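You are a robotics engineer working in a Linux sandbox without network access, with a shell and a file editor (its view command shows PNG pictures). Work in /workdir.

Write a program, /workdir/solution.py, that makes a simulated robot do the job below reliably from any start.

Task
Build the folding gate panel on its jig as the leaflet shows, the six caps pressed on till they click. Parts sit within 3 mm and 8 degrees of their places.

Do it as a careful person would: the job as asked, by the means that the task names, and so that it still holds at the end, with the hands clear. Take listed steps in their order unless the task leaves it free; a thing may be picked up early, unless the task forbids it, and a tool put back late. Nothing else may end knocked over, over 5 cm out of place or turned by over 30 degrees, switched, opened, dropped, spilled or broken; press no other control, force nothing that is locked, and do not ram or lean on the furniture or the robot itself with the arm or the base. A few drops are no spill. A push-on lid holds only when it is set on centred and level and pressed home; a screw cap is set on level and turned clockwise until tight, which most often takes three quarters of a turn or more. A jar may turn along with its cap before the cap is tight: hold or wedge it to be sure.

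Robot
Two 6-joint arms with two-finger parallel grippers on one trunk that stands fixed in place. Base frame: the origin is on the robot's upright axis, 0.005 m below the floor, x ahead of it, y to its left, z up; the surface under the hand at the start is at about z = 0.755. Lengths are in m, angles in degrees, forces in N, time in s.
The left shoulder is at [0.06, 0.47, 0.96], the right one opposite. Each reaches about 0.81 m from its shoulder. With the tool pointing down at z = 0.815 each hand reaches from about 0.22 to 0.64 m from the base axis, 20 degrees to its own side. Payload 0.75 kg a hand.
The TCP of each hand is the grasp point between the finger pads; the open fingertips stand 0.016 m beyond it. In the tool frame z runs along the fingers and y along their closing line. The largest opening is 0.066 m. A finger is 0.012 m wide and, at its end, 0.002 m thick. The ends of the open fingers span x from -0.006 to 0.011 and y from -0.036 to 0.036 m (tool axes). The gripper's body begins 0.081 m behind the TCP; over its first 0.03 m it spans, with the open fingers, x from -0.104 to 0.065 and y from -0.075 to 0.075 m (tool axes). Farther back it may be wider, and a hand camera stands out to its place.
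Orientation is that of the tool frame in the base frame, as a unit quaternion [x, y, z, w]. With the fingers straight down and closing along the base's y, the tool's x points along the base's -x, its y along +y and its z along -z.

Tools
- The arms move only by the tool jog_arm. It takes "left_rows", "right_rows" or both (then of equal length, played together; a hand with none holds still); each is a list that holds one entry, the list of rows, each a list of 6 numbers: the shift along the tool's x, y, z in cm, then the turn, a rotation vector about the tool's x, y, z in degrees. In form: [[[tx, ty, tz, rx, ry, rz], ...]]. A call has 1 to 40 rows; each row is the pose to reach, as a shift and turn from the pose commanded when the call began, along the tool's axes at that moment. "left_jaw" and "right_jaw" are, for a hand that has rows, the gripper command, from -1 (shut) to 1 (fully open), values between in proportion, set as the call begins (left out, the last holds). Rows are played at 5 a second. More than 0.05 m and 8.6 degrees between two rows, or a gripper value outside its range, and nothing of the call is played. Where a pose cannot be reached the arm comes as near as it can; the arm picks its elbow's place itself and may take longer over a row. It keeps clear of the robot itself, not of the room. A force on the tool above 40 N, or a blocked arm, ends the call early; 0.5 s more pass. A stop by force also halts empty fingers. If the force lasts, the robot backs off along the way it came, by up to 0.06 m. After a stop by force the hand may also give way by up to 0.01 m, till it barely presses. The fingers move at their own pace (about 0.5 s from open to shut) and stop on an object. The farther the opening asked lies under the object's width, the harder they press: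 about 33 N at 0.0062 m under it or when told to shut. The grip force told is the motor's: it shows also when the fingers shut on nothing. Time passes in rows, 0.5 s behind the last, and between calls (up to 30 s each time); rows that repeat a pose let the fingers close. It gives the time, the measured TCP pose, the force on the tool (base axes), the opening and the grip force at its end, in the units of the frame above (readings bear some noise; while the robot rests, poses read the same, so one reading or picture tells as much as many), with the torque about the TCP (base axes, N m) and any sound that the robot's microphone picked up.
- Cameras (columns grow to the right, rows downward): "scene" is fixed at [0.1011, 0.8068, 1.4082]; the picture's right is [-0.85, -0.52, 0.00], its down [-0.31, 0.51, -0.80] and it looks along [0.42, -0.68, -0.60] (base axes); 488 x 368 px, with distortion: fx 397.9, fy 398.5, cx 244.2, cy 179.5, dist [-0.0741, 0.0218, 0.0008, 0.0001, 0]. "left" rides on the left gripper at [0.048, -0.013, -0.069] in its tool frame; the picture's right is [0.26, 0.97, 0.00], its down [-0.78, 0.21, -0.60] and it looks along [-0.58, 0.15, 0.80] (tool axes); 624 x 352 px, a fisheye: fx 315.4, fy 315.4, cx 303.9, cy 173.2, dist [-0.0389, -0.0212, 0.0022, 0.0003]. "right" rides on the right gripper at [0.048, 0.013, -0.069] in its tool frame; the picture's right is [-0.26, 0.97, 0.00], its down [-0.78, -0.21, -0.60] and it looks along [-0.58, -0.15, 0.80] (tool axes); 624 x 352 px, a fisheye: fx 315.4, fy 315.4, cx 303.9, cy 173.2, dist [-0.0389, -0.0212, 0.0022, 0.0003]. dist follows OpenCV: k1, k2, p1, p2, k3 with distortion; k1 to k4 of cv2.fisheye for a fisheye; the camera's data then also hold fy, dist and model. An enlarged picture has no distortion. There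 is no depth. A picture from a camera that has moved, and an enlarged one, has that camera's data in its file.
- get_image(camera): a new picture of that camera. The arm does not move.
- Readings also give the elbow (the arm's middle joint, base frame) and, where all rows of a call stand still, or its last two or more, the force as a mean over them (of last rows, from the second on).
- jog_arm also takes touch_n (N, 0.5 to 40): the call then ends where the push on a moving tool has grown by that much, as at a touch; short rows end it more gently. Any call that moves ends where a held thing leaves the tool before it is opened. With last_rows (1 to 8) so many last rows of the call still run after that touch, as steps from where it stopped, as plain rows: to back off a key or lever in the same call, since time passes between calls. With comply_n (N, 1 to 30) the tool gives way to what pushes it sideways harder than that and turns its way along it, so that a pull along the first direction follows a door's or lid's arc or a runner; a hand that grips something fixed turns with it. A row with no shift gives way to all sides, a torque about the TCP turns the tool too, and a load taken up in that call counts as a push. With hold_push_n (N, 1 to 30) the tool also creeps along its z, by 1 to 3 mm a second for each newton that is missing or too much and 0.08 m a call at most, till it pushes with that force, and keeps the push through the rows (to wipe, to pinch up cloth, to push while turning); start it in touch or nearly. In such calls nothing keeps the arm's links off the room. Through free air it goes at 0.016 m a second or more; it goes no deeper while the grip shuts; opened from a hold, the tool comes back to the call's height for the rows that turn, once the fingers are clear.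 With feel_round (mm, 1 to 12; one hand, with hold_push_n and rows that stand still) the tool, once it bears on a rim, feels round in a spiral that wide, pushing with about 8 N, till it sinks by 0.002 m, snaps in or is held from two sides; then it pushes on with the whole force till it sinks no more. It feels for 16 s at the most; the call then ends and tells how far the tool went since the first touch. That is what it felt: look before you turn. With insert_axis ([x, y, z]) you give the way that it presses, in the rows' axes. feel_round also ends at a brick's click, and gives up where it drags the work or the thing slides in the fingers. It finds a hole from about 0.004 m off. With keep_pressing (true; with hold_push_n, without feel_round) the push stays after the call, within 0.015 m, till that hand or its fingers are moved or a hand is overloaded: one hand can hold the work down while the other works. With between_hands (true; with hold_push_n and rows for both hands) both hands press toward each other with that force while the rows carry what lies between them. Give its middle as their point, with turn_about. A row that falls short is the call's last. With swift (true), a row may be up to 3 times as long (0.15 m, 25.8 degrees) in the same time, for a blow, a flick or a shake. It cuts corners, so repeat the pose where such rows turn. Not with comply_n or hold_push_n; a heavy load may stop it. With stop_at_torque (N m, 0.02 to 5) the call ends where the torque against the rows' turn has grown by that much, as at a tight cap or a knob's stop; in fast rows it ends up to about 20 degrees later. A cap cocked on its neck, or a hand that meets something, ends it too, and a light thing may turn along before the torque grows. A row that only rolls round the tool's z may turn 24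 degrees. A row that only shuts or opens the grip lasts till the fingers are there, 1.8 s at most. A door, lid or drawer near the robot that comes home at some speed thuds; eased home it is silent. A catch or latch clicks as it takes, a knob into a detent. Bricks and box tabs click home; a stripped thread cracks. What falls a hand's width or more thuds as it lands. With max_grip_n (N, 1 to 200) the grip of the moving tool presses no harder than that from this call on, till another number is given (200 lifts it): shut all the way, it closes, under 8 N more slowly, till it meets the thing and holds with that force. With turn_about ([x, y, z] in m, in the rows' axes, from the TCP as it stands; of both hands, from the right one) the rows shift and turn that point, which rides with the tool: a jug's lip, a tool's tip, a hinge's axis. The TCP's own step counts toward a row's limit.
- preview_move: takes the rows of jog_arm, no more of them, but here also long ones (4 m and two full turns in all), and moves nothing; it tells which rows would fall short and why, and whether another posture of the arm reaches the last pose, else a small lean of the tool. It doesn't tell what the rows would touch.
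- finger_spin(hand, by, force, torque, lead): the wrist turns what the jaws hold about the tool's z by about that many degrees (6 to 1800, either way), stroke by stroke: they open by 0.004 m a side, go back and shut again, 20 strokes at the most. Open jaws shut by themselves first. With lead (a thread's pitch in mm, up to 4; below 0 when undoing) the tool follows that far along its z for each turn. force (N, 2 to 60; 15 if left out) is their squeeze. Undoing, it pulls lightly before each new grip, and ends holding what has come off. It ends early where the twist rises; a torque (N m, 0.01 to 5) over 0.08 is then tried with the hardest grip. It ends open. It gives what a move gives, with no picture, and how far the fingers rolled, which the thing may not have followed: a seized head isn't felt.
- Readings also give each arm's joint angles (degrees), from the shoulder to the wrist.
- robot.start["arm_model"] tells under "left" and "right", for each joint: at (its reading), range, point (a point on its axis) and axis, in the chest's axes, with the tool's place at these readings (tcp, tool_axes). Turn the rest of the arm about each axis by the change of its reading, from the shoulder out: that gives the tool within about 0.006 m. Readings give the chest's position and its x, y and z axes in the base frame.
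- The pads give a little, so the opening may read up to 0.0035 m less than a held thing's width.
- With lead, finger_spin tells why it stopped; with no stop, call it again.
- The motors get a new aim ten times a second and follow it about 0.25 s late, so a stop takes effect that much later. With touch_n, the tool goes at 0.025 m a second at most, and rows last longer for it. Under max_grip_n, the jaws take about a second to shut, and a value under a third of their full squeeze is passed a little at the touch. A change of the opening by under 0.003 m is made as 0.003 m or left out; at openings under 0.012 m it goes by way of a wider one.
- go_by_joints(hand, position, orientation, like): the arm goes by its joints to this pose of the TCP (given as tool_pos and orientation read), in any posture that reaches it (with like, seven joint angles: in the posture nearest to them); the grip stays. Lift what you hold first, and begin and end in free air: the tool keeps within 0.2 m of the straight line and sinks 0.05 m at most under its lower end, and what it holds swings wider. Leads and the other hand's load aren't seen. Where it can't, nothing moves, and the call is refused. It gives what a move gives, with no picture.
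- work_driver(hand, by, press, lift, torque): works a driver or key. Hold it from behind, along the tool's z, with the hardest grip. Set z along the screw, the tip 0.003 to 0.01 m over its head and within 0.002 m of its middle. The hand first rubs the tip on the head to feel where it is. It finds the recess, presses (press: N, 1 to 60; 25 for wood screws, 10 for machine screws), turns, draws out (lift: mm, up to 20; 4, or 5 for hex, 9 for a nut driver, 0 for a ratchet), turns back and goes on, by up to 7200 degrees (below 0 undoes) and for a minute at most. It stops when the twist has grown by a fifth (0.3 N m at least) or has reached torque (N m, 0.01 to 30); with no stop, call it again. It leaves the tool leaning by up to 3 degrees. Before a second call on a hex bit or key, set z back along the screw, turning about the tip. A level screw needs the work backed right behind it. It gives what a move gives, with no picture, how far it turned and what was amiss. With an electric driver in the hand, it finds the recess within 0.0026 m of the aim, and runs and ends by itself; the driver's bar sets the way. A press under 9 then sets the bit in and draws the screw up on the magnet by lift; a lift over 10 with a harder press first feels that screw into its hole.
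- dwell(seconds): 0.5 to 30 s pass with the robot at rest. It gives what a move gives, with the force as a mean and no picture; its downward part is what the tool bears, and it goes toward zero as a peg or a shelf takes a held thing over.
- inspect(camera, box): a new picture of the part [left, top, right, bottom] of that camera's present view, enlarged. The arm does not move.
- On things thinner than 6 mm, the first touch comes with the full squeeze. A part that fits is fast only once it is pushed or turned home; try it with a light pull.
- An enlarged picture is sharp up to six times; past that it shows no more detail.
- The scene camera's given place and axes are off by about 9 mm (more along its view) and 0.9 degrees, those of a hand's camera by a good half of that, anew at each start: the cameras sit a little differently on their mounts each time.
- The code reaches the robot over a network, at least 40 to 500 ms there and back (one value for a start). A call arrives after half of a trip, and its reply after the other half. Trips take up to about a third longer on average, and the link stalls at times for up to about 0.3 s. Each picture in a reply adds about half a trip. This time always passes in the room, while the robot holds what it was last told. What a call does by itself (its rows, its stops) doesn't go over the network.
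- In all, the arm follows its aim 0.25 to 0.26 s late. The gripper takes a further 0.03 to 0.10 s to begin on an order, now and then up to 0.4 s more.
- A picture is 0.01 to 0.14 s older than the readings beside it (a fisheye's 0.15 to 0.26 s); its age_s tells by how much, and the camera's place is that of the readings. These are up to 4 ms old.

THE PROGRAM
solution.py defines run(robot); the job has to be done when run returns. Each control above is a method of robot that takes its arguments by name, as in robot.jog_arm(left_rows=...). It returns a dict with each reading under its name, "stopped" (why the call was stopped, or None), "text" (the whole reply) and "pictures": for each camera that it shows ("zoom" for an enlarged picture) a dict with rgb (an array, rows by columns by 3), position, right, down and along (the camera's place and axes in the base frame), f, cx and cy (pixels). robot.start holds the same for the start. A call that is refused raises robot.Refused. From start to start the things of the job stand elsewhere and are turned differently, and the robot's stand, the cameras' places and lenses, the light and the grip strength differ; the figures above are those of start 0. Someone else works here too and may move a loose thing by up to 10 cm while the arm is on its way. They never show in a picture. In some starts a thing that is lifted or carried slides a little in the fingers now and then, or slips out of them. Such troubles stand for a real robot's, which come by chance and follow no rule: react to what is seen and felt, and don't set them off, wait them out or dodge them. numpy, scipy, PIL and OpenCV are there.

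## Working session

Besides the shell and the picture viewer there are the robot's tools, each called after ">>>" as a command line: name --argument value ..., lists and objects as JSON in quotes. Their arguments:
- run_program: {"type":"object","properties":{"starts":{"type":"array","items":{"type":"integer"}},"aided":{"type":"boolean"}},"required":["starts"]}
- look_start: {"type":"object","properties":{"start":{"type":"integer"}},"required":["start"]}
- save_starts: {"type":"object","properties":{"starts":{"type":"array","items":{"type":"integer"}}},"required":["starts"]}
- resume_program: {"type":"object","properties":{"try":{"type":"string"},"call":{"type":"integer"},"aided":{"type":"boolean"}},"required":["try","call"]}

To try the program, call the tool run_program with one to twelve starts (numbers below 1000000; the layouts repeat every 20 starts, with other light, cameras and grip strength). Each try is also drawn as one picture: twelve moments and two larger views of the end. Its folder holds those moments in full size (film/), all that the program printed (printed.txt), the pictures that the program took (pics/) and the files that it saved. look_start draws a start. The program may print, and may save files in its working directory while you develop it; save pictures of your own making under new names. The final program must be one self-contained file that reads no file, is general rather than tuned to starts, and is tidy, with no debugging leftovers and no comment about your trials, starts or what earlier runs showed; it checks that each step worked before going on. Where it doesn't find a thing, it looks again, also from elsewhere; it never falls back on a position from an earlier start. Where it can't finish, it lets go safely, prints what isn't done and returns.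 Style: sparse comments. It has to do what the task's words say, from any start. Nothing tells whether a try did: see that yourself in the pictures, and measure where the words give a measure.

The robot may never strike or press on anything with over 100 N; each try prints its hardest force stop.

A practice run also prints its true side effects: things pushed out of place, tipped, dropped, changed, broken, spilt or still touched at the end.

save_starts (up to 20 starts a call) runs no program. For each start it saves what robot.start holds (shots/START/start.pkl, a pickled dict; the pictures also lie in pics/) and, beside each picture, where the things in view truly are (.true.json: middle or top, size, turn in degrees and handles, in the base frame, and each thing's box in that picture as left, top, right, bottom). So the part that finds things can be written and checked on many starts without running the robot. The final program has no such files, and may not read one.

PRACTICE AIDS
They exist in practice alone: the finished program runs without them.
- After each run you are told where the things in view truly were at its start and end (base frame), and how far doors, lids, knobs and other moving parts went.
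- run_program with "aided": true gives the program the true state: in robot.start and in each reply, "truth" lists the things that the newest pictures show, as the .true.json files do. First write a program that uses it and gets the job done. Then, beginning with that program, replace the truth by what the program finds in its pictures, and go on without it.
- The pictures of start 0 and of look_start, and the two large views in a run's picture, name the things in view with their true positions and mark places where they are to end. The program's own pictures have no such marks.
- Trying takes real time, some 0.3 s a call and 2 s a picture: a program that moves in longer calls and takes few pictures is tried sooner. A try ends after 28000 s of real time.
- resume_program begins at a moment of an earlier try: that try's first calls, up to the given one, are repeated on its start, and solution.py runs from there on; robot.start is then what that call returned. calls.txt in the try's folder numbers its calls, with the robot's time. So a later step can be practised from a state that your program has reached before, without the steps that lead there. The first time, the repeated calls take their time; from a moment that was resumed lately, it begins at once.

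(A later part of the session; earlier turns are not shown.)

```bash
cd /workdir && cat src/c_arm.py src/e_plan.py
```

```text
# ---------------------------------------------------------------- arms

class Calibration:
    """Learns from the looks how the true tool poses follow from the joint readings."""

    # The map's place, then for each arm: joint offsets, sag, the shoulder's place and the tool's pose.
    SPREAD = np.r_[15, 15, 12, 2 * DEG, np.tile(np.r_[np.array([2.5, 2.5, 2.5, 4, 2.5, 2.5]) * DEG, [0.6 * DEG] * 4,
                                                       [2.0] * 6, [0.6 * DEG] * 3], 2)]
    NOISE = np.r_[[1.5] * 3, [0.3 * DEG] * 3]

    def __init__(self):
        self.values, self.covariance = np.zeros(len(self.SPREAD)), np.eye(len(self.SPREAD))
        self.looks = {hand: [] for hand in SIDE}

    def terms(self, hand, values=None):
        v = self.SPREAD * (self.values if values is None else values)
        own = v[4:].reshape(2, -1)[list(SIDE).index(hand)]
        base = level(*(v[:3] + own[10:13] + [450, 0, 0]), v[3]) @ shift(-450.0)

        def bend(q):
            pitch = q[..., 1] + q[..., 2]
            load = [0 * pitch, 0.6 * (np.sin(q[..., 1] + 0.2) + np.cos(pitch)), np.cos(pitch),
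                    np.sin(q[..., 3]) * np.sin(q[..., 4]) * np.cos(pitch),
                    np.cos(pitch + q[..., 4] * np.cos(q[..., 3])), 0 * pitch]
            return own[:6] + np.stack(load, -1) * np.r_[0, own[6:10], 0]
        return base, bend, twist(own[13:])

    def tool(self, hand, q, values=None):
        base, bend, tip = self.terms(hand, values)
        return base @ forward(hand, q + bend(q)) @ tip

    def joints(self, hand, tool):
        base, bend, tip = self.terms(hand)
        q = backward(hand, inv(base) @ tool @ inv(tip))
        return q - bend(q - bend(q - bend(q)))

    def learn(self, hand, q, tool, trust=1.0):
        looks = [look for look in self.looks[hand] if abs(look[0] - q).max() > 3 * DEG]
        self.looks[hand] = looks + [(q, tool, trust)]
        data = {h: [np.array(c) for c in zip(*looks)] for h, looks in self.looks.items() if looks}

        def misses(values):
            return np.concatenate([untwist(inv(tools) @ self.tool(h, qs, values)) * trusts[:, None] / self.NOISE
                                   for h, (qs, tools, trusts) in data.items()]).ravel()
        for robust in (0, 0, 1):
            miss = misses(self.values)
            J = np.stack([misses(self.values + d) - miss for d in np.eye(len(self.values)) * 1e-4], -1) / 1e-4
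            weight = 1 / (1 + robust * (miss / 2.5) ** 2)
            self.covariance = inv(np.eye(len(self.values)) + J.T @ (J * weight[:, None]))
            self.values = self.values - self.covariance @ (self.values + J.T @ (weight * miss))


class Friction:
    """A soft joint only follows its command once its torque reaches a limit. This learns the limits."""

    STIFFNESS = np.array([1.3, 3.0, 2.6, 0.55, 1.3, 0.6]) / DEG
    SAG = np.array([0, 0.9, 0.35, 0, 0, 0]) * DEG

    def __init__(self):
        self.levels = np.array([[-0.25, -1.6, -1.0, -0.09, -0.29, -0.04], [0.25, 3.2, 1.3, 0.1, 0.29, 0.04]])
        self.counts = np.full((2, 6), 0.5)

    @staticmethod
    def load(q):
        return np.r_[1, 0.62 + 0.5 * np.sin(q[1] + 0.2), 1, 1, 1, 1]

    def limits(self, q):
        """The torques at which the joints slide forward, and back."""
        return self.levels * self.load(q)

    def command(self, q, torque):
        return q - self.SAG * self.load(q) - torque / self.STIFFNESS

    def observe(self, q, torque, moved):
        level = torque / self.load(q)
        slid = np.array([moved > 0.15 * DEG, moved < -0.15 * DEG]) & (moved * (level - self.levels.mean(0)) < 0)
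        self.counts = np.minimum(self.counts + slid, 6)
        self.levels += slid * (level - self.levels) / self.counts


class Arm:
    def __init__(self, robot, hand, calibration):
        self.robot, self.hand, self.calibration = robot, hand, calibration
        self.correction = np.eye(4)
        self.friction = Friction()
        self.white = self.seen_at = self.held = self.hold = None
        self.clicked = False
        self.read(robot.start)
        self.jaw = self.opening
        picture = robot.get_image(camera=hand)['pictures'][hand]
        camera = shift(*np.multiply(picture['position'], 1000))
        camera[:3, :3] = Rotation.from_matrix(np.c_[picture['right'], picture['down'], picture['along']]).as_matrix()
        self.mount = inv(forward(hand, self.q)) @ camera

    def read(self, reply):
        """Merges the joint and pose readings, which are both rounded, and works out the joint torques."""
        j, s = reply[self.hand + '_joint angles'], -SIDE[self.hand]
        q = np.array([s * j[0], j[1], j[3] - 90, s * j[4], j[5], s * j[6]]) * DEG
        pose = shift(*np.multiply(reply[self.hand + '_tool_pos'], 1000))
        pose[:3, :3] = Rotation.from_quat(reply[self.hand + '_orientation']).as_matrix()
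        weight = np.r_[[10.0] * 3, [1400.0] * 3]
        A = np.r_[jacobian(lambda x: forward(self.hand, x), q) * weight[:, None], 2000 * np.eye(6)]
        b = np.r_[untwist(inv(forward(self.hand, q)) @ pose) * weight, np.zeros(6)]
        self.q = q + np.linalg.lstsq(A, b, rcond=None)[0]
        force = reply.get(self.hand + '_mean force', reply[self.hand + '_wrist_force'])
        self.torque = self.torque_of([0, 0, -WRIST], force, reply[self.hand + '_ft_torque']) * [1, 1, 1, 1, 1, 0]
        self.opening = 1000 * reply[self.hand + '_gripper_width']
        self.reply = reply
        self.clicked |= any(sound in str(reply.get('heard')) for sound in ('snap', 'click'))

    def torque_of(self, point, force, moment=(0, 0, 0)):
        """The joint torques for a load at a point of the tool."""
        axes = forward(self.hand, self.q)[:3, :3]
        J = jacobian(lambda x: forward(self.hand, x) @ shift(*point), self.q)
        return np.r_[force @ axes / 1000, moment @ axes] @ J

    @property
    def command(self):
        return self.friction.command(self.q, self.torque)

    @property
    def play(self):
        """How far each command may go forward, and back, before the joint follows."""
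        play = (self.torque - self.friction.limits(self.q)) / Friction.STIFFNESS
        return np.array([np.maximum(play[0], 0), np.minimum(play[1], 0)])

    @property
    def push(self):
        """How hard the tool bears down, in N."""
        return ((self.torque - self.friction.limits(self.q)[0])[1] / self.torque_of([0, 0, 0], [0, 0, 1])[1])

    def pose(self, q=None):
        return self.correction @ self.calibration.tool(self.hand, self.q if q is None else q)

    def joints(self, tool):
        return self.calibration.joints(self.hand, inv(self.correction) @ tool)

    def camera_doubt(self):
        """A square root of the covariance of the camera's pose."""
        known = self.calibration
        J = jacobian(lambda v: known.tool(self.hand, self.q, v) @ self.mount, known.values, 1e-4)
        moved = 1.0 if self.seen_at is None else np.clip(abs(self.q - self.seen_at).max() / (25 * DEG), 0.3, 1)
        return moved * np.linalg.cholesky(J @ known.covariance @ J.T + np.diag(known.NOISE ** 2))

    def found_at(self, camera, trust):
        tool = camera @ inv(self.mount)
        self.calibration.learn(self.hand, self.q, tool, trust)
        self.correction, self.seen_at = tool @ inv(self.calibration.tool(self.hand, self.q)), self.q

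    def views(self, *boxes):
        pictures = [self.robot.inspect(camera=self.hand, box=box)['pictures']['zoom'] for box in boxes]
        if self.white is None:
            self.white = white_of(pictures[-1]['rgb'])
        return [View(picture, self.white) for picture in pictures]

    def jog(self, aims, free=True, origin=None):
        """Plays commanded poses as rows. The last is repeated, for a steady force reading."""
        origin = forward(self.hand, self.command if origin is None else origin)
        rows = (untwist(inv(origin) @ aims) * np.r_[[0.1] * 3, [1 / DEG] * 3]).round(5).tolist()
        before = self.q
        try:
            self.read(self.robot.jog_arm(**{self.hand + '_rows': [rows + rows[-1:] * 2],
                                            self.hand + '_jaw': float(np.clip(self.jaw / 33 - 1, -1, 1))}))
        except self.robot.Refused as refusal:
            raise Trouble(f'the {self.hand} arm refused: {refusal}')
        stopped = self.reply['stopped']
        if stopped:
            self.read(self.robot.dwell(seconds=1.0))
        if self.held and self.opening < 8:
            raise Trouble(f'the {self.held.kind} slipped out')
        if stopped:
            raise Trouble(stopped.split(';')[0])
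        if free:
            self.friction.observe(self.q, self.torque, self.q - before)

    def swing(self, stops):
        """Goes through free air by the joints."""
        ends = [self.friction.command(b, np.where(b > a, *self.friction.limits(b)))
                for a, b in zip([self.q, *stops], stops)]
        commands = []
        for a, b in zip([self.command, *ends], ends):
            poses = forward(self.hand, np.linspace(a, b, 21))
            steps = untwist(inv(poses[:-1]) @ poses[1:]).reshape(-1, 2, 3)
            count = np.ceil(20 * (norm(steps, axis=2) / [35, 7 * DEG]).max() + 0.01)
            commands += list(np.linspace(a, b, int(count) + 1)[1:])
        for part in np.array_split(commands, np.ceil(len(commands) / 38)):
            self.jog(forward(self.hand, part))
            if abs(self.command - part[-1]).max() > 8 * DEG:
                raise Trouble(f'the {self.hand} arm cannot get there')

    def glide(self, goal, step=20.0, poised=False):
        """Moves the tool in a straight line, taking up the play of each joint first; if poised, also for going down."""
        start = self.pose()
        way = untwist(inv(start) @ goal)
        count = int(np.clip(np.ceil(max(norm(way[:3]) / step, norm(way[3:]) / (4 * DEG))), 1, 30))
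        path = self.joints(np.array([start @ twist(way * k / count) for k in range(count + 1)]))
        if joint_room(path[1:]).min() < -4 * DEG:
            raise Trouble(f'the {self.hand} arm cannot reach there')
        torque, states = np.clip(self.torque, *self.friction.limits(self.q)), []
        for a, b in zip(path, path[1:]):
            torque = np.where(abs(b - a) < 0.03 * DEG, torque, np.where(b > a, *self.friction.limits(b)))
            states += [(b, torque)] if states else [(a, torque), (b, torque)]
        if poised:
            states.append((b, np.r_[torque[0], min(torque[1], 0.8 * self.friction.limits(b)[0, 1]), torque[2:]]))
        commands = np.array([self.friction.command(*state) for state in states])
        easing = np.linspace(self.command, commands[0], 2 + int(abs(self.command - commands[0]).max() / (2 * DEG)))
        self.jog(forward(self.hand, np.r_[easing[1:-1], commands]))

    def press(self, point):
        """Loads the joints so that a touching point of the tool bears straight down, ever harder till a click."""
        first = command = self.command
        step = -self.torque_of(point, [0, 0, 3.0]) / Friction.STIFFNESS
        start = apply(self.pose(), point)
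        for _ in range(14):
            self.jog(forward(self.hand, command + [[0.5], [1.0]] * step), False, command)
            command, force = command + step, self.reply[self.hand + '_mean force']
            DEV.say('  PRESS', apply(self.pose(), point) - start, force)  # DEV
            if self.clicked or norm(force) > 35.5 or norm(apply(self.pose(), point) - start) > 8:
                break
        self.jog(forward(self.hand, np.linspace(command, first, 7)[1:]), False, command)

    def misses(self, goal, points):
        return apply(self.pose(), points) - apply(goal, points)

    def best_shift(self, goal, points, upward=0.4):
        """The shift of the command that brings some tool points nearest to their goal, and how near."""
        weight = np.array([1, 1, upward]) / np.sqrt(len(points))
        miss = (self.misses(goal, points) * weight).ravel()
        moved = apply(self.pose(self.q + 1e-5 * np.eye(6)), points) - apply(self.pose(), points)
        slopes = (moved * weight).reshape(6, -1) / 1e-5
        turns = inv(jacobian(lambda x: forward(self.hand, x), self.command))[:, :3]
        per_joint = inv(turns[:3])
        wanted = -np.linalg.lstsq(slopes.T @ turns @ per_joint, miss, rcond=None)[0]
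        play = self.play

        def cost(changes, plays):
            change = (changes @ (turns @ per_joint).T)[:, None]
            taken_up = np.clip(change, plays[:, 1], plays[:, 0])
            unready = 50 * (plays[:, 0, 1] - taken_up[..., 1])
            return (((miss + (change - taken_up) @ slopes) ** 2).sum(-1) + unready ** 2).mean(-1)
        lattice = np.stack(np.meshgrid(*[np.linspace(-1, 1, 41)] * 3), -1).reshape(-1, 3)
        changes = wanted + play[:, :3].mean(0) + lattice * (0.9 * np.ptp(play[:, :3], axis=0) + 0.1 * DEG)
        plain = cost(changes, play[None])
        few = np.argsort(plain)[:3000]
        errors = np.random.default_rng(0).normal(0, 0.05 * DEG, (8, 1, 6))
        total = plain[few] + cost(changes[few], play + np.r_[errors, -errors]) + 0.1 * norm(changes[few] / DEG, axis=1)
        best = few[total.argmin()]
        return per_joint @ changes[best], np.sqrt(plain[best])

    def nudge(self, by, free=True):
        shifts = np.linspace(0, by, 2 + int(norm(by) / 6))[1:]
        self.jog(forward(self.hand, self.command) @ shift(*shifts.T), free)

    def settle(self, goal, points, within, height=1.5, tries=10):
        """Corrects till the points are that near their goal. Plain shifts are more exact than moves that turn."""
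        nudges = 0
        for _ in range(tries):
            miss = self.misses(goal, points)
            DEV.event('settle', miss=miss)  # DEV
            if (norm(miss[:, :2], axis=1).max() < within and abs(miss[:, 2].mean()) < height
                    and np.ptp(miss[:, 2]) < 2 * height):
                return True
            by, left = self.best_shift(goal, points, min(0.4, within / height))
            if left < 0.9 * within and nudges < 3:
                DEV.event('nudge', left=left)  # DEV
                self.nudge(by)
                nudges += 1
            else:
                DEV.event('glide')  # DEV
                self.glide(raised(goal, 0.5 * height), poised=True)
                nudges = 0
            within *= 1.04
        return False

    def set_jaw(self, opening, rows=1):
        self.jaw = opening
        self.jog(forward(self.hand, np.tile(self.command, (rows, 1))), free=False)


def tool_pose(x, y, z, heading, tilt):
    """A tool pose with the camera's side toward `heading` and the fingers leaning that way by `tilt`."""
    return level(x, y, z, heading) @ spin('x', np.pi) @ spin('y', tilt)


# ---------------------------------------------------------------- planning

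OPEN, WIDTH = 28.0, 16.0
RELAY = 3.0
TILTS = np.array([-50, -40, -30, -20, -10, 0, 10, 20, 27, 35, 40, 45]) * DEG
# The fingers' lowest corner over the foot of a part: as liked, and at most.
DEPTH = {'post': (3.0, 7.0), 'slat': (-4.0, 0.8), 'spacer': (-3.0, 0.8), 'cap': (3.0, 6.0)}
MOST_DROP = {'post': 0.5, 'slat': 3.0, 'spacer': 7.0, 'cap': 0.5}


def is_bar(kind):
    return family(kind) in ('post', 'slat')


def hand_cloud():
    clouds = []
    for side, opening in itertools.product((-1, 1), (WIDTH + 1, OPEN)):
        rings = np.reshape(finger_piece(FINGER, side, opening), (-1, 4, 3))
        clouds += [np.linspace(rings[0], rings[1], 7), np.linspace(rings[1], rings[2], 3), rings[3:],
                   (rings[0] + rings[0, ::-1]) / 2]
    for solid in (Solid(points, UNSEEN) for points in PALM):
        clouds.append(np.linspace(solid.points[solid.edges[:, 0]], solid.points[solid.edges[:, 1]], 7))
    return np.unique(np.concatenate([c.reshape(-1, 3) for c in clouds]).round(1), axis=0)


HAND = hand_cloud()


def grips(kind):
    """Rows of tilt, offset along the part, and cost."""
    offsets = (0, -12, 12, -24, 24, -36, 36, -48, 48, -60, 60) if is_bar(kind) else (0,)
    return np.array([(tilt, offset, (abs(tilt - 30 * DEG) / (25 * DEG)) ** 1.5 + (offset / 30) ** 2)
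                     for tilt in TILTS for offset in offsets])


def grasp(kind, tilt, offset):
    """The tool's pose in the axes of a part."""
    tool = tool_pose(0, offset, 0, 90 * DEG, tilt)
    corners = apply(tool, [[FINGER[0, 1], 0, 16], [FINGER[0, 2], 0, 16]])
    ahead = (3.1 - 4 * np.sin(2 * tilt)) * np.cos(tilt) + 16 * np.sin(tilt)
    return shift(0, -ahead, DEPTH[family(kind)][0] - corners[..., 2].min(-1)) @ tool


def stances(kind):
    """The ways in which a part can be turned and still be the same; a bar may also roll a little."""
    if is_bar(kind):
        yaw, roll = np.repeat([0, np.pi], 3), np.tile([0, -4 * DEG, 4 * DEG], 2)
        return spin('z', yaw) @ spin('y', roll), 20 * abs(roll)
    return spin('z', np.arange(0, 360, 10) * DEG), np.zeros(36)


def rate(bench, arm, tools, relief, most_lift):
    """The cost of working at these tool poses, and how far each must be raised to clear what lies there."""
    q = arm.joints(tools)
    room = np.minimum(joint_room(q), joint_room(arm.joints(raised(tools, 45.0))) + 3 * DEG)
    cost, lift, near = np.full(room.shape, np.inf), np.zeros(room.shape), room > 0
    if near.any():
        q, points = q[near] / DEG, apply(tools[near], HAND)
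        margin = np.clip(0.7 + 0.1 * (10 - HAND[:, 2]), 0.7, 7)
        lift[near] = np.maximum(0, (relief.under(points) + margin - points[..., 2]).max(-1))
        cost[near] = (np.exp(-room[near] / (3 * DEG)) + (np.maximum(0, -q[:, 2] - 25) / 30) ** 2
                      + (np.maximum(0, 30 - q[:, 4]) / 12) ** 2 + 0.1 * lift[near] + 0.3 * intrusion(bench, points))
    cost[lift > most_lift] = np.inf
    return cost, lift


def options(bench, arm, kind, pose, relief, taking, chosen=None):
    """For each grip, the cost and the tool pose of the best way to take a part at a pose or to put it there."""
    tilt, offset, _ = (grips(kind) if chosen is None else chosen[None]).T
    turns, extra = stances(kind)
    tools = pose @ turns @ grasp(kind, tilt, offset)[:, None]
    most = np.ptp(DEPTH[family(kind)]) if taking else MOST_DROP[family(kind)]
    cost, lift = rate(bench, arm, tools, relief, most)
    best = np.arange(len(tools)), (cost + extra).argmin(1)
    return (cost + extra)[best], raised(tools[best], lift[best])


def rests(bench, part):
    """Poses on the jig where a part can lie level for a while, to be taken anew."""
    others = [b for b in bench.bodies if b is not part]
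    exact, wide = Relief(others), Relief(others, 14)
    half = part.solids[0].points[:, 1].max()
    line = np.linspace(-half, half, 57) if is_bar(part.kind) else np.zeros(1)
    poses = []
    for x, y, yaw in itertools.product(np.linspace(-125, 125, 9), np.linspace(-105, 105, 7),
                                       np.arange(0, 180, 22.5 if is_bar(part.kind) else 180) * DEG):
        pose = bench.jig.pose @ level(x, y, 0, yaw)
        points = apply(pose, np.outer(line, [0, 1, 0]))
        heights = exact.under(points)
        top = wide.under(points).max()
        borne = line[heights > top - 0.5]
        flat = top < TABLE_Z + DECK + 1
        if len(borne) and (flat or family(part.kind) == 'slat' and TABLE_Z + 25 < top < TABLE_Z + DECK + 23) and (
                not is_bar(part.kind) or borne.min() < -40 and borne.max() > 40):
            poses.append(raised(pose, top - TABLE_Z))
    return poses


def plan(bench, parts, goal):
    """The next carry toward a goal: (part, arm, grip, where to lay it down on the way or None)."""
    plans = []
    for part in parts:
        relief = Relief([b for b in bench.bodies if b is not part], 2)
        kinds = grips(part.kind)

        def costs(pose, taking):
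            return np.array([options(bench, arm, part.kind, pose, relief, taking)[0] for arm in bench.arms])
        take = costs(part.pose, True) + kinds[:, 2] + part.failures
        plans.append((take + costs(goal, False), take, part))
    total, _, part = min(plans, key=lambda p: p[0].min())
    cost, rest = total.min(), None
    if cost > RELAY:
        _, take, other = min(plans, key=lambda p: p[1].min())
        relief = Relief([b for b in bench.bodies if b is not other], 2)
        put = costs(goal, False) + kinds[:, 2]
        for pose in rests(bench, other):
            first = take + costs(pose, False)
            if first.min() + put.min() + RELAY < cost:
                both = first.min() + (costs(pose, True) + put).min() + RELAY + other.rested * RELAY
                if both < cost:
                    cost, total, part, rest = both, first, other, pose
    if not np.isfinite(cost):
        raise Trouble(f'no arm can bring a {part.kind} to its place')
    arm, grip = np.unravel_index(total.argmin(), total.shape)
    DEV.say('PLAN', part.kind, bench.arms[arm].hand, 'tilt %.0f off %.0f cost %.1f' % (kinds[grip, 0] / DEG, kinds[grip, 1], cost), '' if rest is None else 'rest %s' % untwist(inv(bench.jig.pose) @ rest)[[0, 1, 2, 5]])  # DEV
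    return part, bench.arms[arm], kinds[grip], rest


def plan_press(bench, cap):
    """The arm, the tool's pose in the cap's axes and the point of the fingertips with which to press on a cap."""
    tilt, heading = [g.ravel() for g in np.meshgrid(TILTS[TILTS > 0], np.arange(0, 360, 10) * DEG)]
    point = np.array([FINGER[0, 1], 0, FINGER[0, 0]])
    poses = tool_pose(0, 0, CAP_TOP, heading, tilt) @ shift(*-point)
    relief = Relief([b for b in bench.bodies if b is not cap], 2)
    costs = []
    for arm in bench.arms:
        q = np.nan_to_num(arm.joints(cap.pose @ poses))
        costs.append(rate(bench, arm, cap.pose @ poses, relief, 0.0)[0] + abs(tilt - 20 * DEG) + abs(q[:, 3])
                     + 0.5 * abs(q - arm.q).max(1))
    if not np.isfinite(np.min(costs)):
        raise Trouble('no arm can press on the cap')
    arm, best = np.unravel_index(np.argmin(costs), np.shape(costs))
    DEV.say('PLAN press', bench.arms[arm].hand, 'tilt %.0f cost %.1f' % (tilt[best] / DEG, np.min(costs)))  # DEV
    return bench.arms[arm], poses[best], point
```

```bash
cd /workdir && cat src/d_map.py
```

```text
# ---------------------------------------------------------------- the bench

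TABLE_Z = 755.0
TRAYS = ('post tray', 'slat tray')
STOCK = {'slat tray': ('plain slat', 'riveted slat', 'cap'), 'post tray': ('post', 'spacer')}
SIGHTS = (((0, 0), 0), ((-70, -40), 0.7), ((-30, 60), -0.7), ((110, -90), 0.7), ((110, 90), -0.7),
          ((-130, 140), 0), ((-130, -140), 0))
PARTS = {'post': 3, 'riveted slat': 2, 'plain slat': 2, 'spacer': 4, 'cap': 6}


def family(kind):
    return kind.split()[-1]


class Relief:
    """Heights of some bodies on a 1 mm grid."""

    CORNER = np.array([-200.0, -1300.0])

    def __init__(self, bodies, margin=0):
        self.grid = np.full((1300, 2600), TABLE_Z, np.float32)
        clouds = [apply(body.pose, solid.points) for body in bodies for solid in body.solids]
        for cloud in sorted(clouds, key=lambda c: c[:, 2].max()):
            corners = (cloud[:, :2] - self.CORNER)[:, ::-1].round().astype(np.int32)
            cv2.fillConvexPoly(self.grid, cv2.convexHull(np.ascontiguousarray(corners)), cloud[:, 2].max())
        if margin:
            self.grid = cv2.dilate(self.grid, cv2.getStructuringElement(cv2.MORPH_ELLIPSE, (2 * margin + 1,) * 2))

    def under(self, points):
        cells = np.clip((points[..., :2] - self.CORNER).round(), 0, np.subtract(self.grid.shape, 1)).astype(int)
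        return self.grid[cells[..., 0], cells[..., 1]]


class Bench:
    """The map of the things on the table, and the two arms that look at them."""

    def __init__(self, robot):
        calibration = Calibration()
        self.arms = [Arm(robot, hand, calibration) for hand in SIDE]
        self.bodies, self.jig = [], None
        self.parked, self.leads, self.surveyed = set(), [], False

    def all(self, *kinds):
        return [body for body in self.bodies if body.kind in kinds or family(body.kind) in kinds]

    def nearest_arm(self, place):
        return min(self.arms, key=lambda arm: norm(SHOULDER[arm.hand][:2] - place[:2]))

    def park(self, arm):
        if arm not in self.parked:
            self.rise(arm)
            rest = backward(arm.hand, tool_pose(350, 470 * SIDE[arm.hand], 1080, 0, 10 * DEG))
            arm.swing(self.route(arm, np.r_[rest[:5], arm.q[5]]))
            self.parked.add(arm)

    def rise(self, arm, height=110.0):
        """Lifts the tool straight up, and draws it in where the arm is too short for that."""
        tool = arm.pose()
        lift = TABLE_Z + height - tool[2, 3]
        inward = (SHOULDER[arm.hand] - tool[:3, 3])[:2]
        if lift > 15:
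            goals = shift(*(np.arange(0, 80, 10)[:, None] * inward / norm(inward)).T, lift) @ tool
            room = joint_room(arm.joints(goals))
            arm.glide(goals[np.minimum(room, 0).argmax()])

    def travel(self, arm, tool):
        """Takes one arm to a pose above the table, with the other out of its way."""
        for other in self.arms:
            if other is not arm:
                self.park(other)
        self.parked.discard(arm)
        q = arm.joints(tool)
        if joint_room(q) < -4 * DEG:
            raise Trouble(f'the {arm.hand} arm cannot reach there')
        self.rise(arm, min(110.0, tool[2, 3] - TABLE_Z))
        arm.swing(self.route(arm, q))

    def route(self, arm, goal):
        """Stops for a move by the joints, drawn in and up as far as the hand and its load need to pass clear."""
        points = np.r_[np.concatenate(PALM), [[0, 0, 16]]]
        if arm.held:
            points = np.r_[points, apply(arm.hold, arm.held.solids[0].points)]
        for share in np.linspace(0, 1, 7):
            stops = np.array([arm.q, arm.q, goal, goal])
            stops[1:3, 1:3] += share * (np.array([-5, 0]) * DEG - stops[1:3, 1:3])
            swept = apply(arm.pose(np.r_[np.linspace(stops[1], stops[2], 25), stops[::3]]), points)
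            lowest, beyond = swept[..., 2].min(1), intrusion(self, swept, 15) if self.jig else np.zeros(27)
            if lowest.min() > min(lowest[-2:].min() - 3, TABLE_Z + 90) and beyond.max() < beyond[-2:].max() + 3:
                break
        return stops[1:] if share else [goal]

    def hover(self, arm, place, height, turn=0.0):
        """Puts the camera where it looks down on a place, which it sees best just ahead of the fingers."""
        outward = place[:2] - SHOULDER[arm.hand][:2]
        bearing = np.arctan2(outward[1], outward[0])
        aside, back = [g.ravel() for g in np.meshgrid(np.arange(-90, 91, 10) * DEG, np.arange(0.25 * height, 500, 20))]
        heading = bearing + aside
        tools = tool_pose(place[0] - back * np.cos(heading), place[1] - back * np.sin(heading),
                          TABLE_Z + height - 85, heading, 35 * DEG)
        q = arm.joints(tools)
        cost = (back / 50 + abs(aside - turn) + 0.3 * abs(q - arm.q).max(1) + 100 * (joint_room(q) < 0)
                + (intrusion(self, tools[:, None, :3, 3], 60) if self.jig else 0))
        self.travel(arm, tools[np.nanargmin(cost)])

    def hand(self, arm, traced=False):
        hand = Body('hand', arm.pose(), hand_solids(arm.opening, traced))
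        hand.rides = not traced
        return hand

    def look(self, arm, reach=0.0, views=None):
        """Corrects the arm's pose, the map and the hold on a part by new pictures. Tells whether they fit the map."""
        views = views or arm.views(WIDE, NARROW)
        camera, doubt = arm.pose() @ arm.mount, arm.camera_doubt()
        if arm.held:
            arm.held.pose = arm.pose() @ arm.hold
        height = max(camera[2, 3] - TABLE_Z, 100)
        reach = max(reach, 3, 1.5 * norm([doubt[0] + height * doubt[4], doubt[1] - height * doubt[3]]))
        before = [body.pose for body in self.bodies]
        sought = [body for body in self.bodies if body.doubt.size]
        for body in self.bodies:
            if body is not self.jig and body not in sought:
                body.loosen(0.15 if body.slot else 0.7)
        for wider in (1, 3):
            found = fit(self.bodies + [self.hand(arm)], camera, doubt * wider, views, reach * wider)
            fixed = [body for body in self.bodies if not body.rides]
            edges, matched = sum(b.edges for b in fixed), sum(b.edges * b.match for b in fixed)
            good = matched > max(20, 0.45 * edges - 50)
            if good:
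                arm.found_at(found, min(1.0, matched / 200))
            if arm.held and arm.held.match > 0.6:
                arm.hold = arm.mount @ inv(found) @ arm.held.pose
            for body, pose in zip(self.bodies, before):
                if not (good and body in sought and body.match > 0.35):
                    body.pose = pose
            if arm.held:
                arm.held.pose = arm.pose() @ arm.hold
            DEV.looked(arm, self, 'look', arm.hand[0], 'reach %.0f match %.0f/%.0f' % (reach, matched, edges), 'cam', untwist(inv(camera) @ found) / [1, 1, 1, DEG, DEG, DEG])  # DEV
            if good:
                break
        for body in self.bodies:
            body.doubt = np.zeros((6, 0))
        return good

    def get_bearings(self, arm):
        """Finds the open fingers and the jig in the camera of an arm whose pose is only roughly known."""
        arm.set_jaw(66.0)
        side = SIDE[arm.hand]
        places = [self.jig.place] * 3 if self.jig else [[470, 60 * side], [470, 480 * side], [250, 850 * side]]
        for place, turn in zip(places, (0.6 * side, 0.0, -0.6 * side)):
            self.hover(arm, np.array(place, float), 400, turn)
            views = arm.views(WIDE, NARROW, MEDIUM)
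            hand = self.hand(arm, traced=True)
            camera = fit([hand], hand.pose @ arm.mount, np.diag([4, 4, 4, 0.004, 0.004, 0.004]), views[1:2], 12)
            DEV.say('fingers', hand.match, hand.edges, untwist(inv(arm.mount) @ inv(hand.pose) @ camera)[:3], arm.white)  # DEV
            if hand.match < 0.6:
                continue
            arm.mount = inv(hand.pose) @ camera
            trials = []
            for pose in spot('jig', views[0], camera, [hand], TABLE_Z, camera[:2, 3], 550, 4):
                jig = Body('jig', pose).loosen(30)
                found = fit([jig, self.hand(arm)], camera, arm.camera_doubt(), views[1:], 45)
                trials.append((jig.match * (jig.edges > 150), jig, found))
            DEV.say('jig', [(round(j.match, 2), round(j.edges)) for _, j, _ in trials])  # DEV
            match, jig, found = max(trials, key=lambda t: t[0], default=(0, None, None))
            if match > 0.6:
                if not self.jig:
                    self.jig = jig.loosen(0)
                    self.bodies.append(jig)
                turns = [self.jig.pose @ spin('z', a) @ inv(jig.pose) for a in (0, np.pi)]
                arm.found_at(min(turns, key=lambda T: abs(yaw_of(T))) @ found, 0.5)
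                self.look(arm, views=views[1:])
                self.discover_trays(arm, views[::2])
                return True
        return False

    def ready(self, arm):
        if arm.seen_at is None and not self.get_bearings(arm):
            raise Trouble(f'the {arm.hand} camera does not find the jig')

    def try_out(self, arm, views, kinds, poses, reach):
        """The body, of those kinds and near those poses, that fits the pictures best, if any fits."""
        trials = []
        for kind, pose in itertools.product(kinds, poses):
            body = Body(kind, pose).loosen(reach)
            near = [b for b in self.bodies if not b.rides
                    and norm(b.place - body.place) < b.solids[0].radius + body.solids[0].radius + 20]
            fit([body, self.hand(arm)] + near, arm.pose() @ arm.mount, np.zeros((6, 0)), views, reach, traced=1)
            trials.append(body)
        body = max(trials, key=lambda b: b.match - 5 / (b.edges + 10))
        DEV.event('try', kind=body.kind, pose=body.pose, all=[(round(b.match, 2), round(b.edges)) for b in trials])  # DEV
        return body if body.match > 0.55 and body.edges > 25 else None

    def resting(self, kind, pose, relief):
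        footprint = apply(pose, SHAPES[kind][0].points.max(0) * [0.5, 0.9, 0] * np.linspace(-1, 1, 41)[:, None])
        return shift(z=relief.under(footprint).max() - pose[2, 3]) @ pose

    def discover_trays(self, arm, views):
        camera, view = arm.pose() @ arm.mount, views[0]
        face = np.dstack([*np.mgrid[-110:110:4, -110:110:4], np.full((55, 55), 20)])
        for pose in spot('post tray', view, camera, [self.hand(arm)], TABLE_Z, camera[:2, 3],
                         1.6 * (camera[2, 3] - TABLE_Z), 4, self.all('jig', 'tray')):
            green = likeness(view.colours(view.pixels(apply(inv(camera) @ pose, face))), [GREEN]).mean()
            kinds = [kind for kind in TRAYS if not self.all(kind)
                     and (self.all('post') or (green > 0.04) == (kind == 'post tray'))]
            if kinds and all(norm(b.place - pose[:3, 3]) > 190 for b in self.all('jig', 'tray')):
                tray = self.try_out(arm, views, kinds, [pose, pose @ spin('z', 90 * DEG)], 25)
                if tray and tray.match > 0.7 and tray.edges > 60 and self.visible(arm, view, tray) > 0.6:
                    self.bodies.append(tray.loosen(0))

    def visible(self, arm, view, body):
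        """The share of a body's top that is in the picture and not behind the hand."""
        camera = arm.pose() @ arm.mount
        grid = np.array(list(itertools.product(np.linspace(-1, 1, 7), np.linspace(-1, 1, 7), [1])))
        pixels = view.pixels(apply(inv(camera) @ body.pose, grid * body.solids[0].points.max(0)))
        return np.mean(view.shows(pixels) & (cast([self.hand(arm)], camera, view.rays(pixels))[2] < 0))

    def discover(self, arm, views):
        """Adds to the map what the pictures show and it still lacks."""
        camera = arm.pose() @ arm.mount
        eye, hand = camera[:3, 3], self.hand(arm)
        height = eye[2] - TABLE_Z
        if len(self.all('tray')) < 2:
            self.discover_trays(arm, views)
        for kinds, tray, z in ((['post'], 0, TRAY), (['plain slat', 'riveted slat'], 1, 20.5), (['spacer'], 0, 20.0),
                               (['cap'], 1, TRAY)):
            relief = Relief([b for b in self.bodies if not b.rides])
            if not self.lacking(*kinds) or not self.all(TRAYS[tray]):
                continue
            for pose in spot(kinds[0], views[0], camera, [hand], TABLE_Z + z, eye, 1.25 * height, 10):
                if not self.lacking(*kinds) or self.taken(kinds[0], pose):
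                    continue
                rest = self.resting(kinds[0], pose, relief)[2, 3]
                on_tray = (abs(apply(inv(self.all(TRAYS[tray])[0].pose), pose[:3, 3])[:2]) < 105).all()
                drops = {round(pose[2, 3] - rest)} | ({0} if on_tray else set())
                ray = pose[:3, 3] + [0, 0, SHAPES[kinds[0]][0].middle[2]] - eye
                body = self.try_out(arm, views, self.lacking(*kinds),
                                    [shift(*(-ray / ray[2] * drop)) @ pose for drop in drops], 7)
                if body and not self.taken(body.kind, body.pose):
                    self.bodies.append(body.loosen(0))
                    if not self.lacking(*kinds):
                        self.orient_tray(arm, views, body.kind)

    def orient_tray(self, arm, views, kind):
        """A tray's outline is much the same every way round, but its bars lie lengthways and off its middle."""
        bars = self.all(family(kind))
        for tray in self.all(family(kind) + ' tray'):
            row = level(*np.mean([b.place[:2] for b in bars], axis=0), TABLE_Z, yaw_of(bars[0].pose))
            self.bodies.remove(tray)
            poses = [row @ spin('z', angle) @ shift(31.5) for angle in (0, np.pi)]
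            self.bodies.append((self.try_out(arm, views, [tray.kind], poses, 8) or tray).loosen(0))

    def taken(self, kind, pose):
        """Whether a mapped part is already there."""
        for body in self.all(*PARTS):
            size = body.solids[0].points.max(0)[:2] + 4
            if ((abs(apply(inv(body.pose), pose[:3, 3])[:2]) < size).all() and not body.rides
                    and (body.slot is None or family(body.kind) == family(kind))):
                return True
        return False

    def lacking(self, *kinds):
        return [kind for kind in kinds or PARTS if len(self.all(kind)) < PARTS[kind]]

    def spare(self, kind):
        return [body for body in self.all(kind) if not body.slot]

    def inspect(self, place, turn=0.0, height=230.0):
        arm = self.nearest_arm(place)
        try:
            self.ready(arm)
            self.hover(arm, place, height, turn)
        except Trouble as trouble:
            print(f'Looking elsewhere: {trouble}.')
            return
        if arm.jaw < 66:
            arm.set_jaw(66.0)
        views = arm.views(MEDIUM, NARROW)
        for tray in self.all('tray'):
            tray.loosen(4)
        if self.look(arm, 8, views):
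            self.discover(arm, views)

    def survey(self, kind):
        """Looks around till the map holds the jig, the trays and a spare part of that kind."""
        if not self.jig and not any(self.get_bearings(arm) for arm in self.arms[::-1]):
            raise Trouble('the jig is not to be seen')
        for turn, place in itertools.product((0, 0.9), self.leads):
            if self.lacking():
                self.inspect(place, turn)
        self.leads = []
        bearing = np.arctan2(*self.jig.place[1::-1])
        for angle in (-90, 90, 130, -130, -50, 50):
            if len(self.all('tray')) < 2:
                self.inspect(apply(level(*self.jig.place, bearing + angle * DEG), [280, 0, 0]), height=360)
        if len(self.all('tray')) < 2:
            raise Trouble('a tray is not to be seen')
        for tray, kinds in STOCK.items():
            for offset, turn in SIGHTS[:3]:
                if not self.surveyed and (self.lacking(*kinds) or not turn):
                    self.inspect(self.all(tray)[0].place[:2] + offset, turn)
        self.surveyed = True
        boards = sorted(self.all('jig', 'tray'), key=lambda board: kind not in STOCK.get(board.kind, ()))
        for board, (offset, turn) in itertools.product(boards, SIGHTS):
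            if not self.spare(kind):
                self.inspect(board.place[:2] + offset, turn)
        if not self.spare(kind):
            raise Trouble(f'no spare {kind} is to be seen')


def intrusion(bench, points, margin=0.0):
    """How far each set of points reaches past the back of the jig, where the leaflet stands."""
    ahead = np.r_[bench.jig.place[:2] / norm(bench.jig.place[:2]), 0]
    back = (apply(bench.jig.pose, bench.jig.solids[0].points) @ ahead).max()
    depth = points @ ahead - back - 25 + margin - 0.2 * (points[..., 2] - TABLE_Z)
    return np.maximum(0, np.minimum(depth, 330 - abs(points @ [-ahead[1], ahead[0], 0]))).max(-1)
```

```bash
cd /workdir && cat src/f_task.py
```

```text
# ---------------------------------------------------------------- the job

TIPS = np.array([[3.0, 0, 15]])
# Aims toward the shoulder and across. A part that bears on a pin drifts outward, so they begin on the near side.
SEARCH = np.array([[0.4, 0], [0.9, 0], [0.4, 1.1], [0.4, -1.1], [-0.7, 0], [1.8, 0], [0.4, 0]])


class Slot:
    """A place in the panel: a nest for a post, or the pins (post, end) that a part goes on."""

    def __init__(self, kind, height, *pins):
        self.kind, self.height, self.pins, self.part, self.done = kind, height, pins, None, False


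def leaflet():
    lower, upper = POST_TOP, POST_TOP + LAYER
    return [[Slot('post', 0.0, (post, 0)) for post in (-1, 1, 0)],
            [Slot('spacer', lower, pin) for pin in ((-1, 1), (1, -1))],
            [Slot('riveted slat', lower, (post, -1), (post + 1, 1)) for post in (-1, 0)],
            [Slot('plain slat', upper, (post, 1), (post + 1, -1)) for post in (-1, 0)],
            [Slot('spacer', upper, pin) for pin in ((-1, -1), (1, 1))],
            [Slot('cap', upper + LAYER, pin) for pin in itertools.product((-1, 0, 1), (-1, 1))]]


def key_points(kind):
    return np.array([[0, -HOLE_Y, 0], [0, HOLE_Y, 0]] if is_bar(kind) else [[0.0, 0, 0]])


class Job(Bench):
    def __init__(self, robot):
        super().__init__(robot)
        self.steps = leaflet()

    def post(self, number):
        return next(slot.part for slot in self.steps[0] if slot.pins[0][0] == number)

    def pin(self, post, end):
        """The foot of the post under a pin."""
        feet = apply(self.post(post).pose, [[0, -PIN_Y, 0], [0, PIN_Y, 0]])
        return max(feet, key=lambda foot: end * foot @ self.jig.pose[:3, 1])

    def seat(self, slot):
        if slot.kind == 'post':
            return self.jig.pose @ shift(PITCH * slot.pins[0][0], 0, DECK)
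        pins = np.array([self.pin(*pin) for pin in slot.pins])
        along = pins[-1] - pins[0]
        return level(*pins.mean(0)[:2], TABLE_Z + DECK + slot.height, np.arctan2(-along[0], along[1]))

    def look_at_load(self, arm, slip=1.0):
        """Looks, allowing for the held part to have slid, or swung about the fingertips."""
        part, views = arm.held, arm.views(WIDE, NARROW)
        before = arm.hold
        for slip in (slip, 4 * slip):
            tips = apply(inv(arm.hold), TIPS[0])
            turns = np.diag([0.02, 0.003, 0.004]) if is_bar(part.kind) else np.diag([0.01, 0.003, 0.0])
            part.doubt = slip * np.block([[np.diag([0.6, 1.0, 0.5]), np.cross(tips, turns).T], [0 * turns, turns]])
            good = self.look(arm, 3 * slip, views)
            DEV.say('  load match %.2f/%.0f w %.0f' % (part.match, part.edges, arm.opening), 'slip', untwist(inv(before) @ arm.hold) / [1, 1, 1, DEG, DEG, DEG])  # DEV
            if good and part.match > 0.65:
                return
        if not good or part.match < 0.45:
            raise Trouble(f'the {part.kind} is not to be made out in the fingers')

    def find(self, arm, part, doubt):
        part.loosen(doubt)
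        if not self.look(arm, 2 * doubt) or part.match < 0.5:
            self.lose(part)
            raise Trouble(f'the {part.kind} is not where it should be')

    def lose(self, part):
        self.bodies.remove(part)
        if part.slot:
            part.slot.part, part.slot.done = None, False
        self.leads.append(part.place[:2])

    def take(self, part, arm, grip):
        self.ready(arm)
        relief = Relief([b for b in self.bodies if b is not part], 2)
        tool = options(self, arm, part.kind, part.pose, relief, True, grip)[1][0]
        where = inv(part.pose) @ tool
        arm.jaw = 50.0
        self.travel(arm, self.above(arm, tool, 70))
        self.find(arm, part, 4)
        clear = part.solids[0].points[:, 2].max() - apply(where, HAND)[:, 2].min() + 6
        arm.jaw = OPEN
        arm.glide(raised(part.pose @ where, clear), 12, poised=True)
        self.find(arm, part, 2)
        part.failures += 1
        arm.settle(raised(part.pose @ where, clear), TIPS, 2.5, 4)
        arm.glide(raised(part.pose @ where, 2.5), 6, poised=True)
        arm.settle(part.pose @ where, TIPS, 1.0, 0.8, tries=5)
        DEV.say('TAKE miss', arm.misses(part.pose @ where, TIPS)[0], 'push', arm.push)  # DEV
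        arm.hold = inv(arm.pose()) @ part.pose
        arm.set_jaw(0.0, rows=2)
        if not 10 < arm.opening < 19:
            raise Trouble(f'the fingers missed the {part.kind}')
        arm.held, part.rides = part, True
        arm.glide(raised(arm.pose(), 40.0), 8)
        self.look_at_load(arm, 2)
        part.failures -= 1

    def above(self, arm, tool, height):
        heights = np.arange(height, 25, -5.0)
        tools = raised(tool, heights)
        return tools[np.minimum(joint_room(arm.joints(tools)), 0).argmax()]

    def put(self, arm, seat, mouth=0.0, guides=()):
        """Brings the held part to its seat, where the guides begin to lead it `mouth` mm higher up."""
        part = arm.held
        relief = Relief([b for b in self.bodies if b is not part], 2)
        turns, extra = stances(part.kind)
        tools = seat() @ turns @ inv(arm.hold)
        cost, lifts = rate(self, arm, tools, relief, MOST_DROP[family(part.kind)] + 4)
        best = np.argmin(cost + extra + 0.1 * np.nan_to_num(abs(arm.joints(tools) - arm.q).max(1)))
        if not np.isfinite(cost[best]):
            raise Trouble(f'the {part.kind} cannot be set down as it is held')
        aside = np.zeros(2)

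        def goal(height):
            return shift(*aside, height) @ seat() @ turns[best] @ inv(arm.hold), apply(arm.hold, key_points(part.kind))

        def lower(*heights):
            for height in heights:
                if arm.push < 2:
                    arm.nudge(arm.best_shift(*goal(height))[0], free=False)
                    DEV.say('  DOWN %.1f' % height, arm.misses(*goal(height)).ravel(), 'push', arm.push)  # DEV
        approach = goal(0.0)[0]
        if guides and not is_bar(part.kind):
            approach = shift(*-22 * approach[:2, 0] / norm(approach[:2, 0]) * (approach[2, 0] > 0.2)) @ approach
        self.travel(arm, self.above(arm, approach, 60))
        for guide in guides:
            guide.loosen(0.2 if is_bar(part.kind) else 0.6)
        self.look_at_load(arm, 1.5)
        DEV.say('  guides', *[untwist(inv(self.jig.pose) @ g.pose)[:2] for g in guides])  # DEV
        arm.clicked = False
        for aside in SEARCH @ spin('z', np.pi + arm.q[0])[:2, :2].T:
            arm.glide(goal(mouth + 7)[0], 12, poised=True)
            self.look_at_load(arm)
            arm.settle(*goal(mouth + 3), 0.7 if guides else 0.9 if mouth else 2.5)
            DEV.say('SETTLED', arm.misses(*goal(mouth + 3)).ravel(), 'play %.2f' % (arm.play[0, 1] / DEG))  # DEV
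            if not mouth:
                break
            lower(mouth - 1.5, mouth - 5)
            if arm.clicked:
                break
            self.look_at_load(arm)
            DEV.say('SEEN', arm.misses(*goal(mouth)).ravel())  # DEV
            if arm.misses(*goal(mouth))[:, 2].max() < -2.3:
                break
            arm.glide(raised(arm.pose(), 6.0), 6)
        else:
            raise Trouble(f'the {part.kind} does not go on')
        proud = SNAP * (part.kind == 'cap' and mouth > 0)
        lower(*np.arange(lifts[best] + proud - 0.5, max(mouth - 7, lifts[best] + proud), 6)[::-1])
        self.let_go(arm)
        part.pose = raised(seat(), proud)
        part.loosen(1.5, 3 if is_bar(part.kind) else 0)
        for guide in guides:
            guide.loosen(0.4)
        good = self.look(arm, 4)
        off = apply(inv(raised(seat(), proud)) @ part.pose, key_points(part.kind)) - key_points(part.kind)
        DEV.say('PUT %.2f/%.0f' % (part.match, part.edges), off.ravel())  # DEV
        if not good or part.match < 0.5:
            self.lose(part)
        if part not in self.bodies or mouth and abs(off).max() > 3:
            raise Trouble(f'the {part.kind} does not lie as it should')
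        part.pose = level(*part.place[:2], seat()[2, 3] + proud, yaw_of(part.pose))

    def let_go(self, arm):
        if arm.held:
            arm.held.pose, arm.held.rides = arm.pose() @ arm.hold, False
        arm.held = None
        arm.set_jaw(OPEN, rows=2)
        arm.glide(self.above(arm, arm.pose(), 45), 8)
        arm.set_jaw(50.0)

    def carry(self, slot):
        """Brings one part to a slot, or a stage nearer to it."""
        part, arm, grip, rest = plan(self, self.spare(slot.kind), self.seat(slot))
        self.take(part, arm, grip)
        if rest is not None:
            part.rested += 1
            self.put(arm, lambda: rest)
        else:
            guides = [self.post(post) for post, end in slot.pins if end]
            self.put(arm, lambda: self.seat(slot), PIN_TOP - slot.height if guides else NEST_TOP - DECK, guides)
            slot.part, part.slot, slot.done = part, slot, slot.kind != 'cap' or arm.clicked
            DEV.say('DONE', slot.kind, slot.pins)  # DEV

    def press_home(self, slot):
        """Presses on a cap with the shut fingertips till it clicks."""
        cap = slot.part
        arm, where, point = plan_press(self, cap)

        def goal(height):
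            return raised(cap.pose @ where, height), point[None]
        arm.jaw = 50.0
        self.travel(arm, self.above(arm, goal(0.0)[0], 30))
        self.find(arm, cap, 1)
        arm.jaw = 0.0
        arm.glide(goal(6.0)[0], 6, poised=True)
        arm.settle(*goal(4.0), 1.3, 2.0)
        arm.clicked = False
        for height in (0.0, -2.5):
            if arm.push < 1.5:
                arm.nudge(arm.best_shift(*goal(height))[0], free=False)
                DEV.say('  DOWN %.1f' % height, arm.misses(*goal(0.0)).ravel(), 'push', arm.push)  # DEV
        arm.press(point)
        if arm.clicked:
            slot.done, cap.pose = True, level(*cap.place[:2], self.seat(slot)[2, 3])
        arm.glide(self.above(arm, arm.pose(), 45), 12)
        arm.jaw = 50.0
        if not slot.done:
            raise Trouble('the cap did not click')

    def empty_hands(self):
        """After a mishap, lays down what is still held and opens the fingers."""
        for arm in self.arms:
            part = arm.held
            if part and arm.opening > 8:
                self.rise(arm)
                relief = Relief([b for b in self.bodies if b is not part], 2)
                tools = stances(part.kind)[0] @ inv(arm.hold)
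                rest = min(rests(self, part), key=lambda pose: rate(self, arm, pose @ tools, relief, 4)[0].min())
                part.failures += 1
                self.put(arm, lambda: rest)
            elif arm.jaw < 50:
                self.let_go(arm)
                if part:
                    self.lose(part)

    def fill(self, slot):
        for _ in range(10):
            try:
                self.empty_hands()
                if slot.part:
                    self.press_home(slot)
                else:
                    self.survey(slot.kind)
                    DEV.checkpoint(self)  # DEV
                    self.carry(slot)
            except Trouble as trouble:
                print(f'Trying again: {trouble}.')
                DEV.say('TROUBLE', trouble)  # DEV
            if slot.done:
                return
        raise Trouble(f'a {slot.kind} could not be fitted')

    def build(self):
        for slot in itertools.chain(*self.steps):
            if not slot.done:
                self.fill(slot)

    def withdraw(self):
        for step in [self.empty_hands] + [lambda arm=arm: self.park(arm) for arm in self.arms]:
            try:
                step()
            except Trouble as trouble:
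                print(f'While withdrawing: {trouble}.')


def run(robot):
    job = Job(robot)
    try:
        job.build()
    except Trouble as trouble:
        print(f'Giving up: {trouble}.')
    job.withdraw()
    left = [slot.kind for slot in itertools.chain(*job.steps) if not slot.done]
    print('Not fitted: ' + ', '.join(f'{left.count(kind)} x {kind}' for kind in PARTS if kind in left)
          if left else 'The panel is built and all six caps have clicked.')
```

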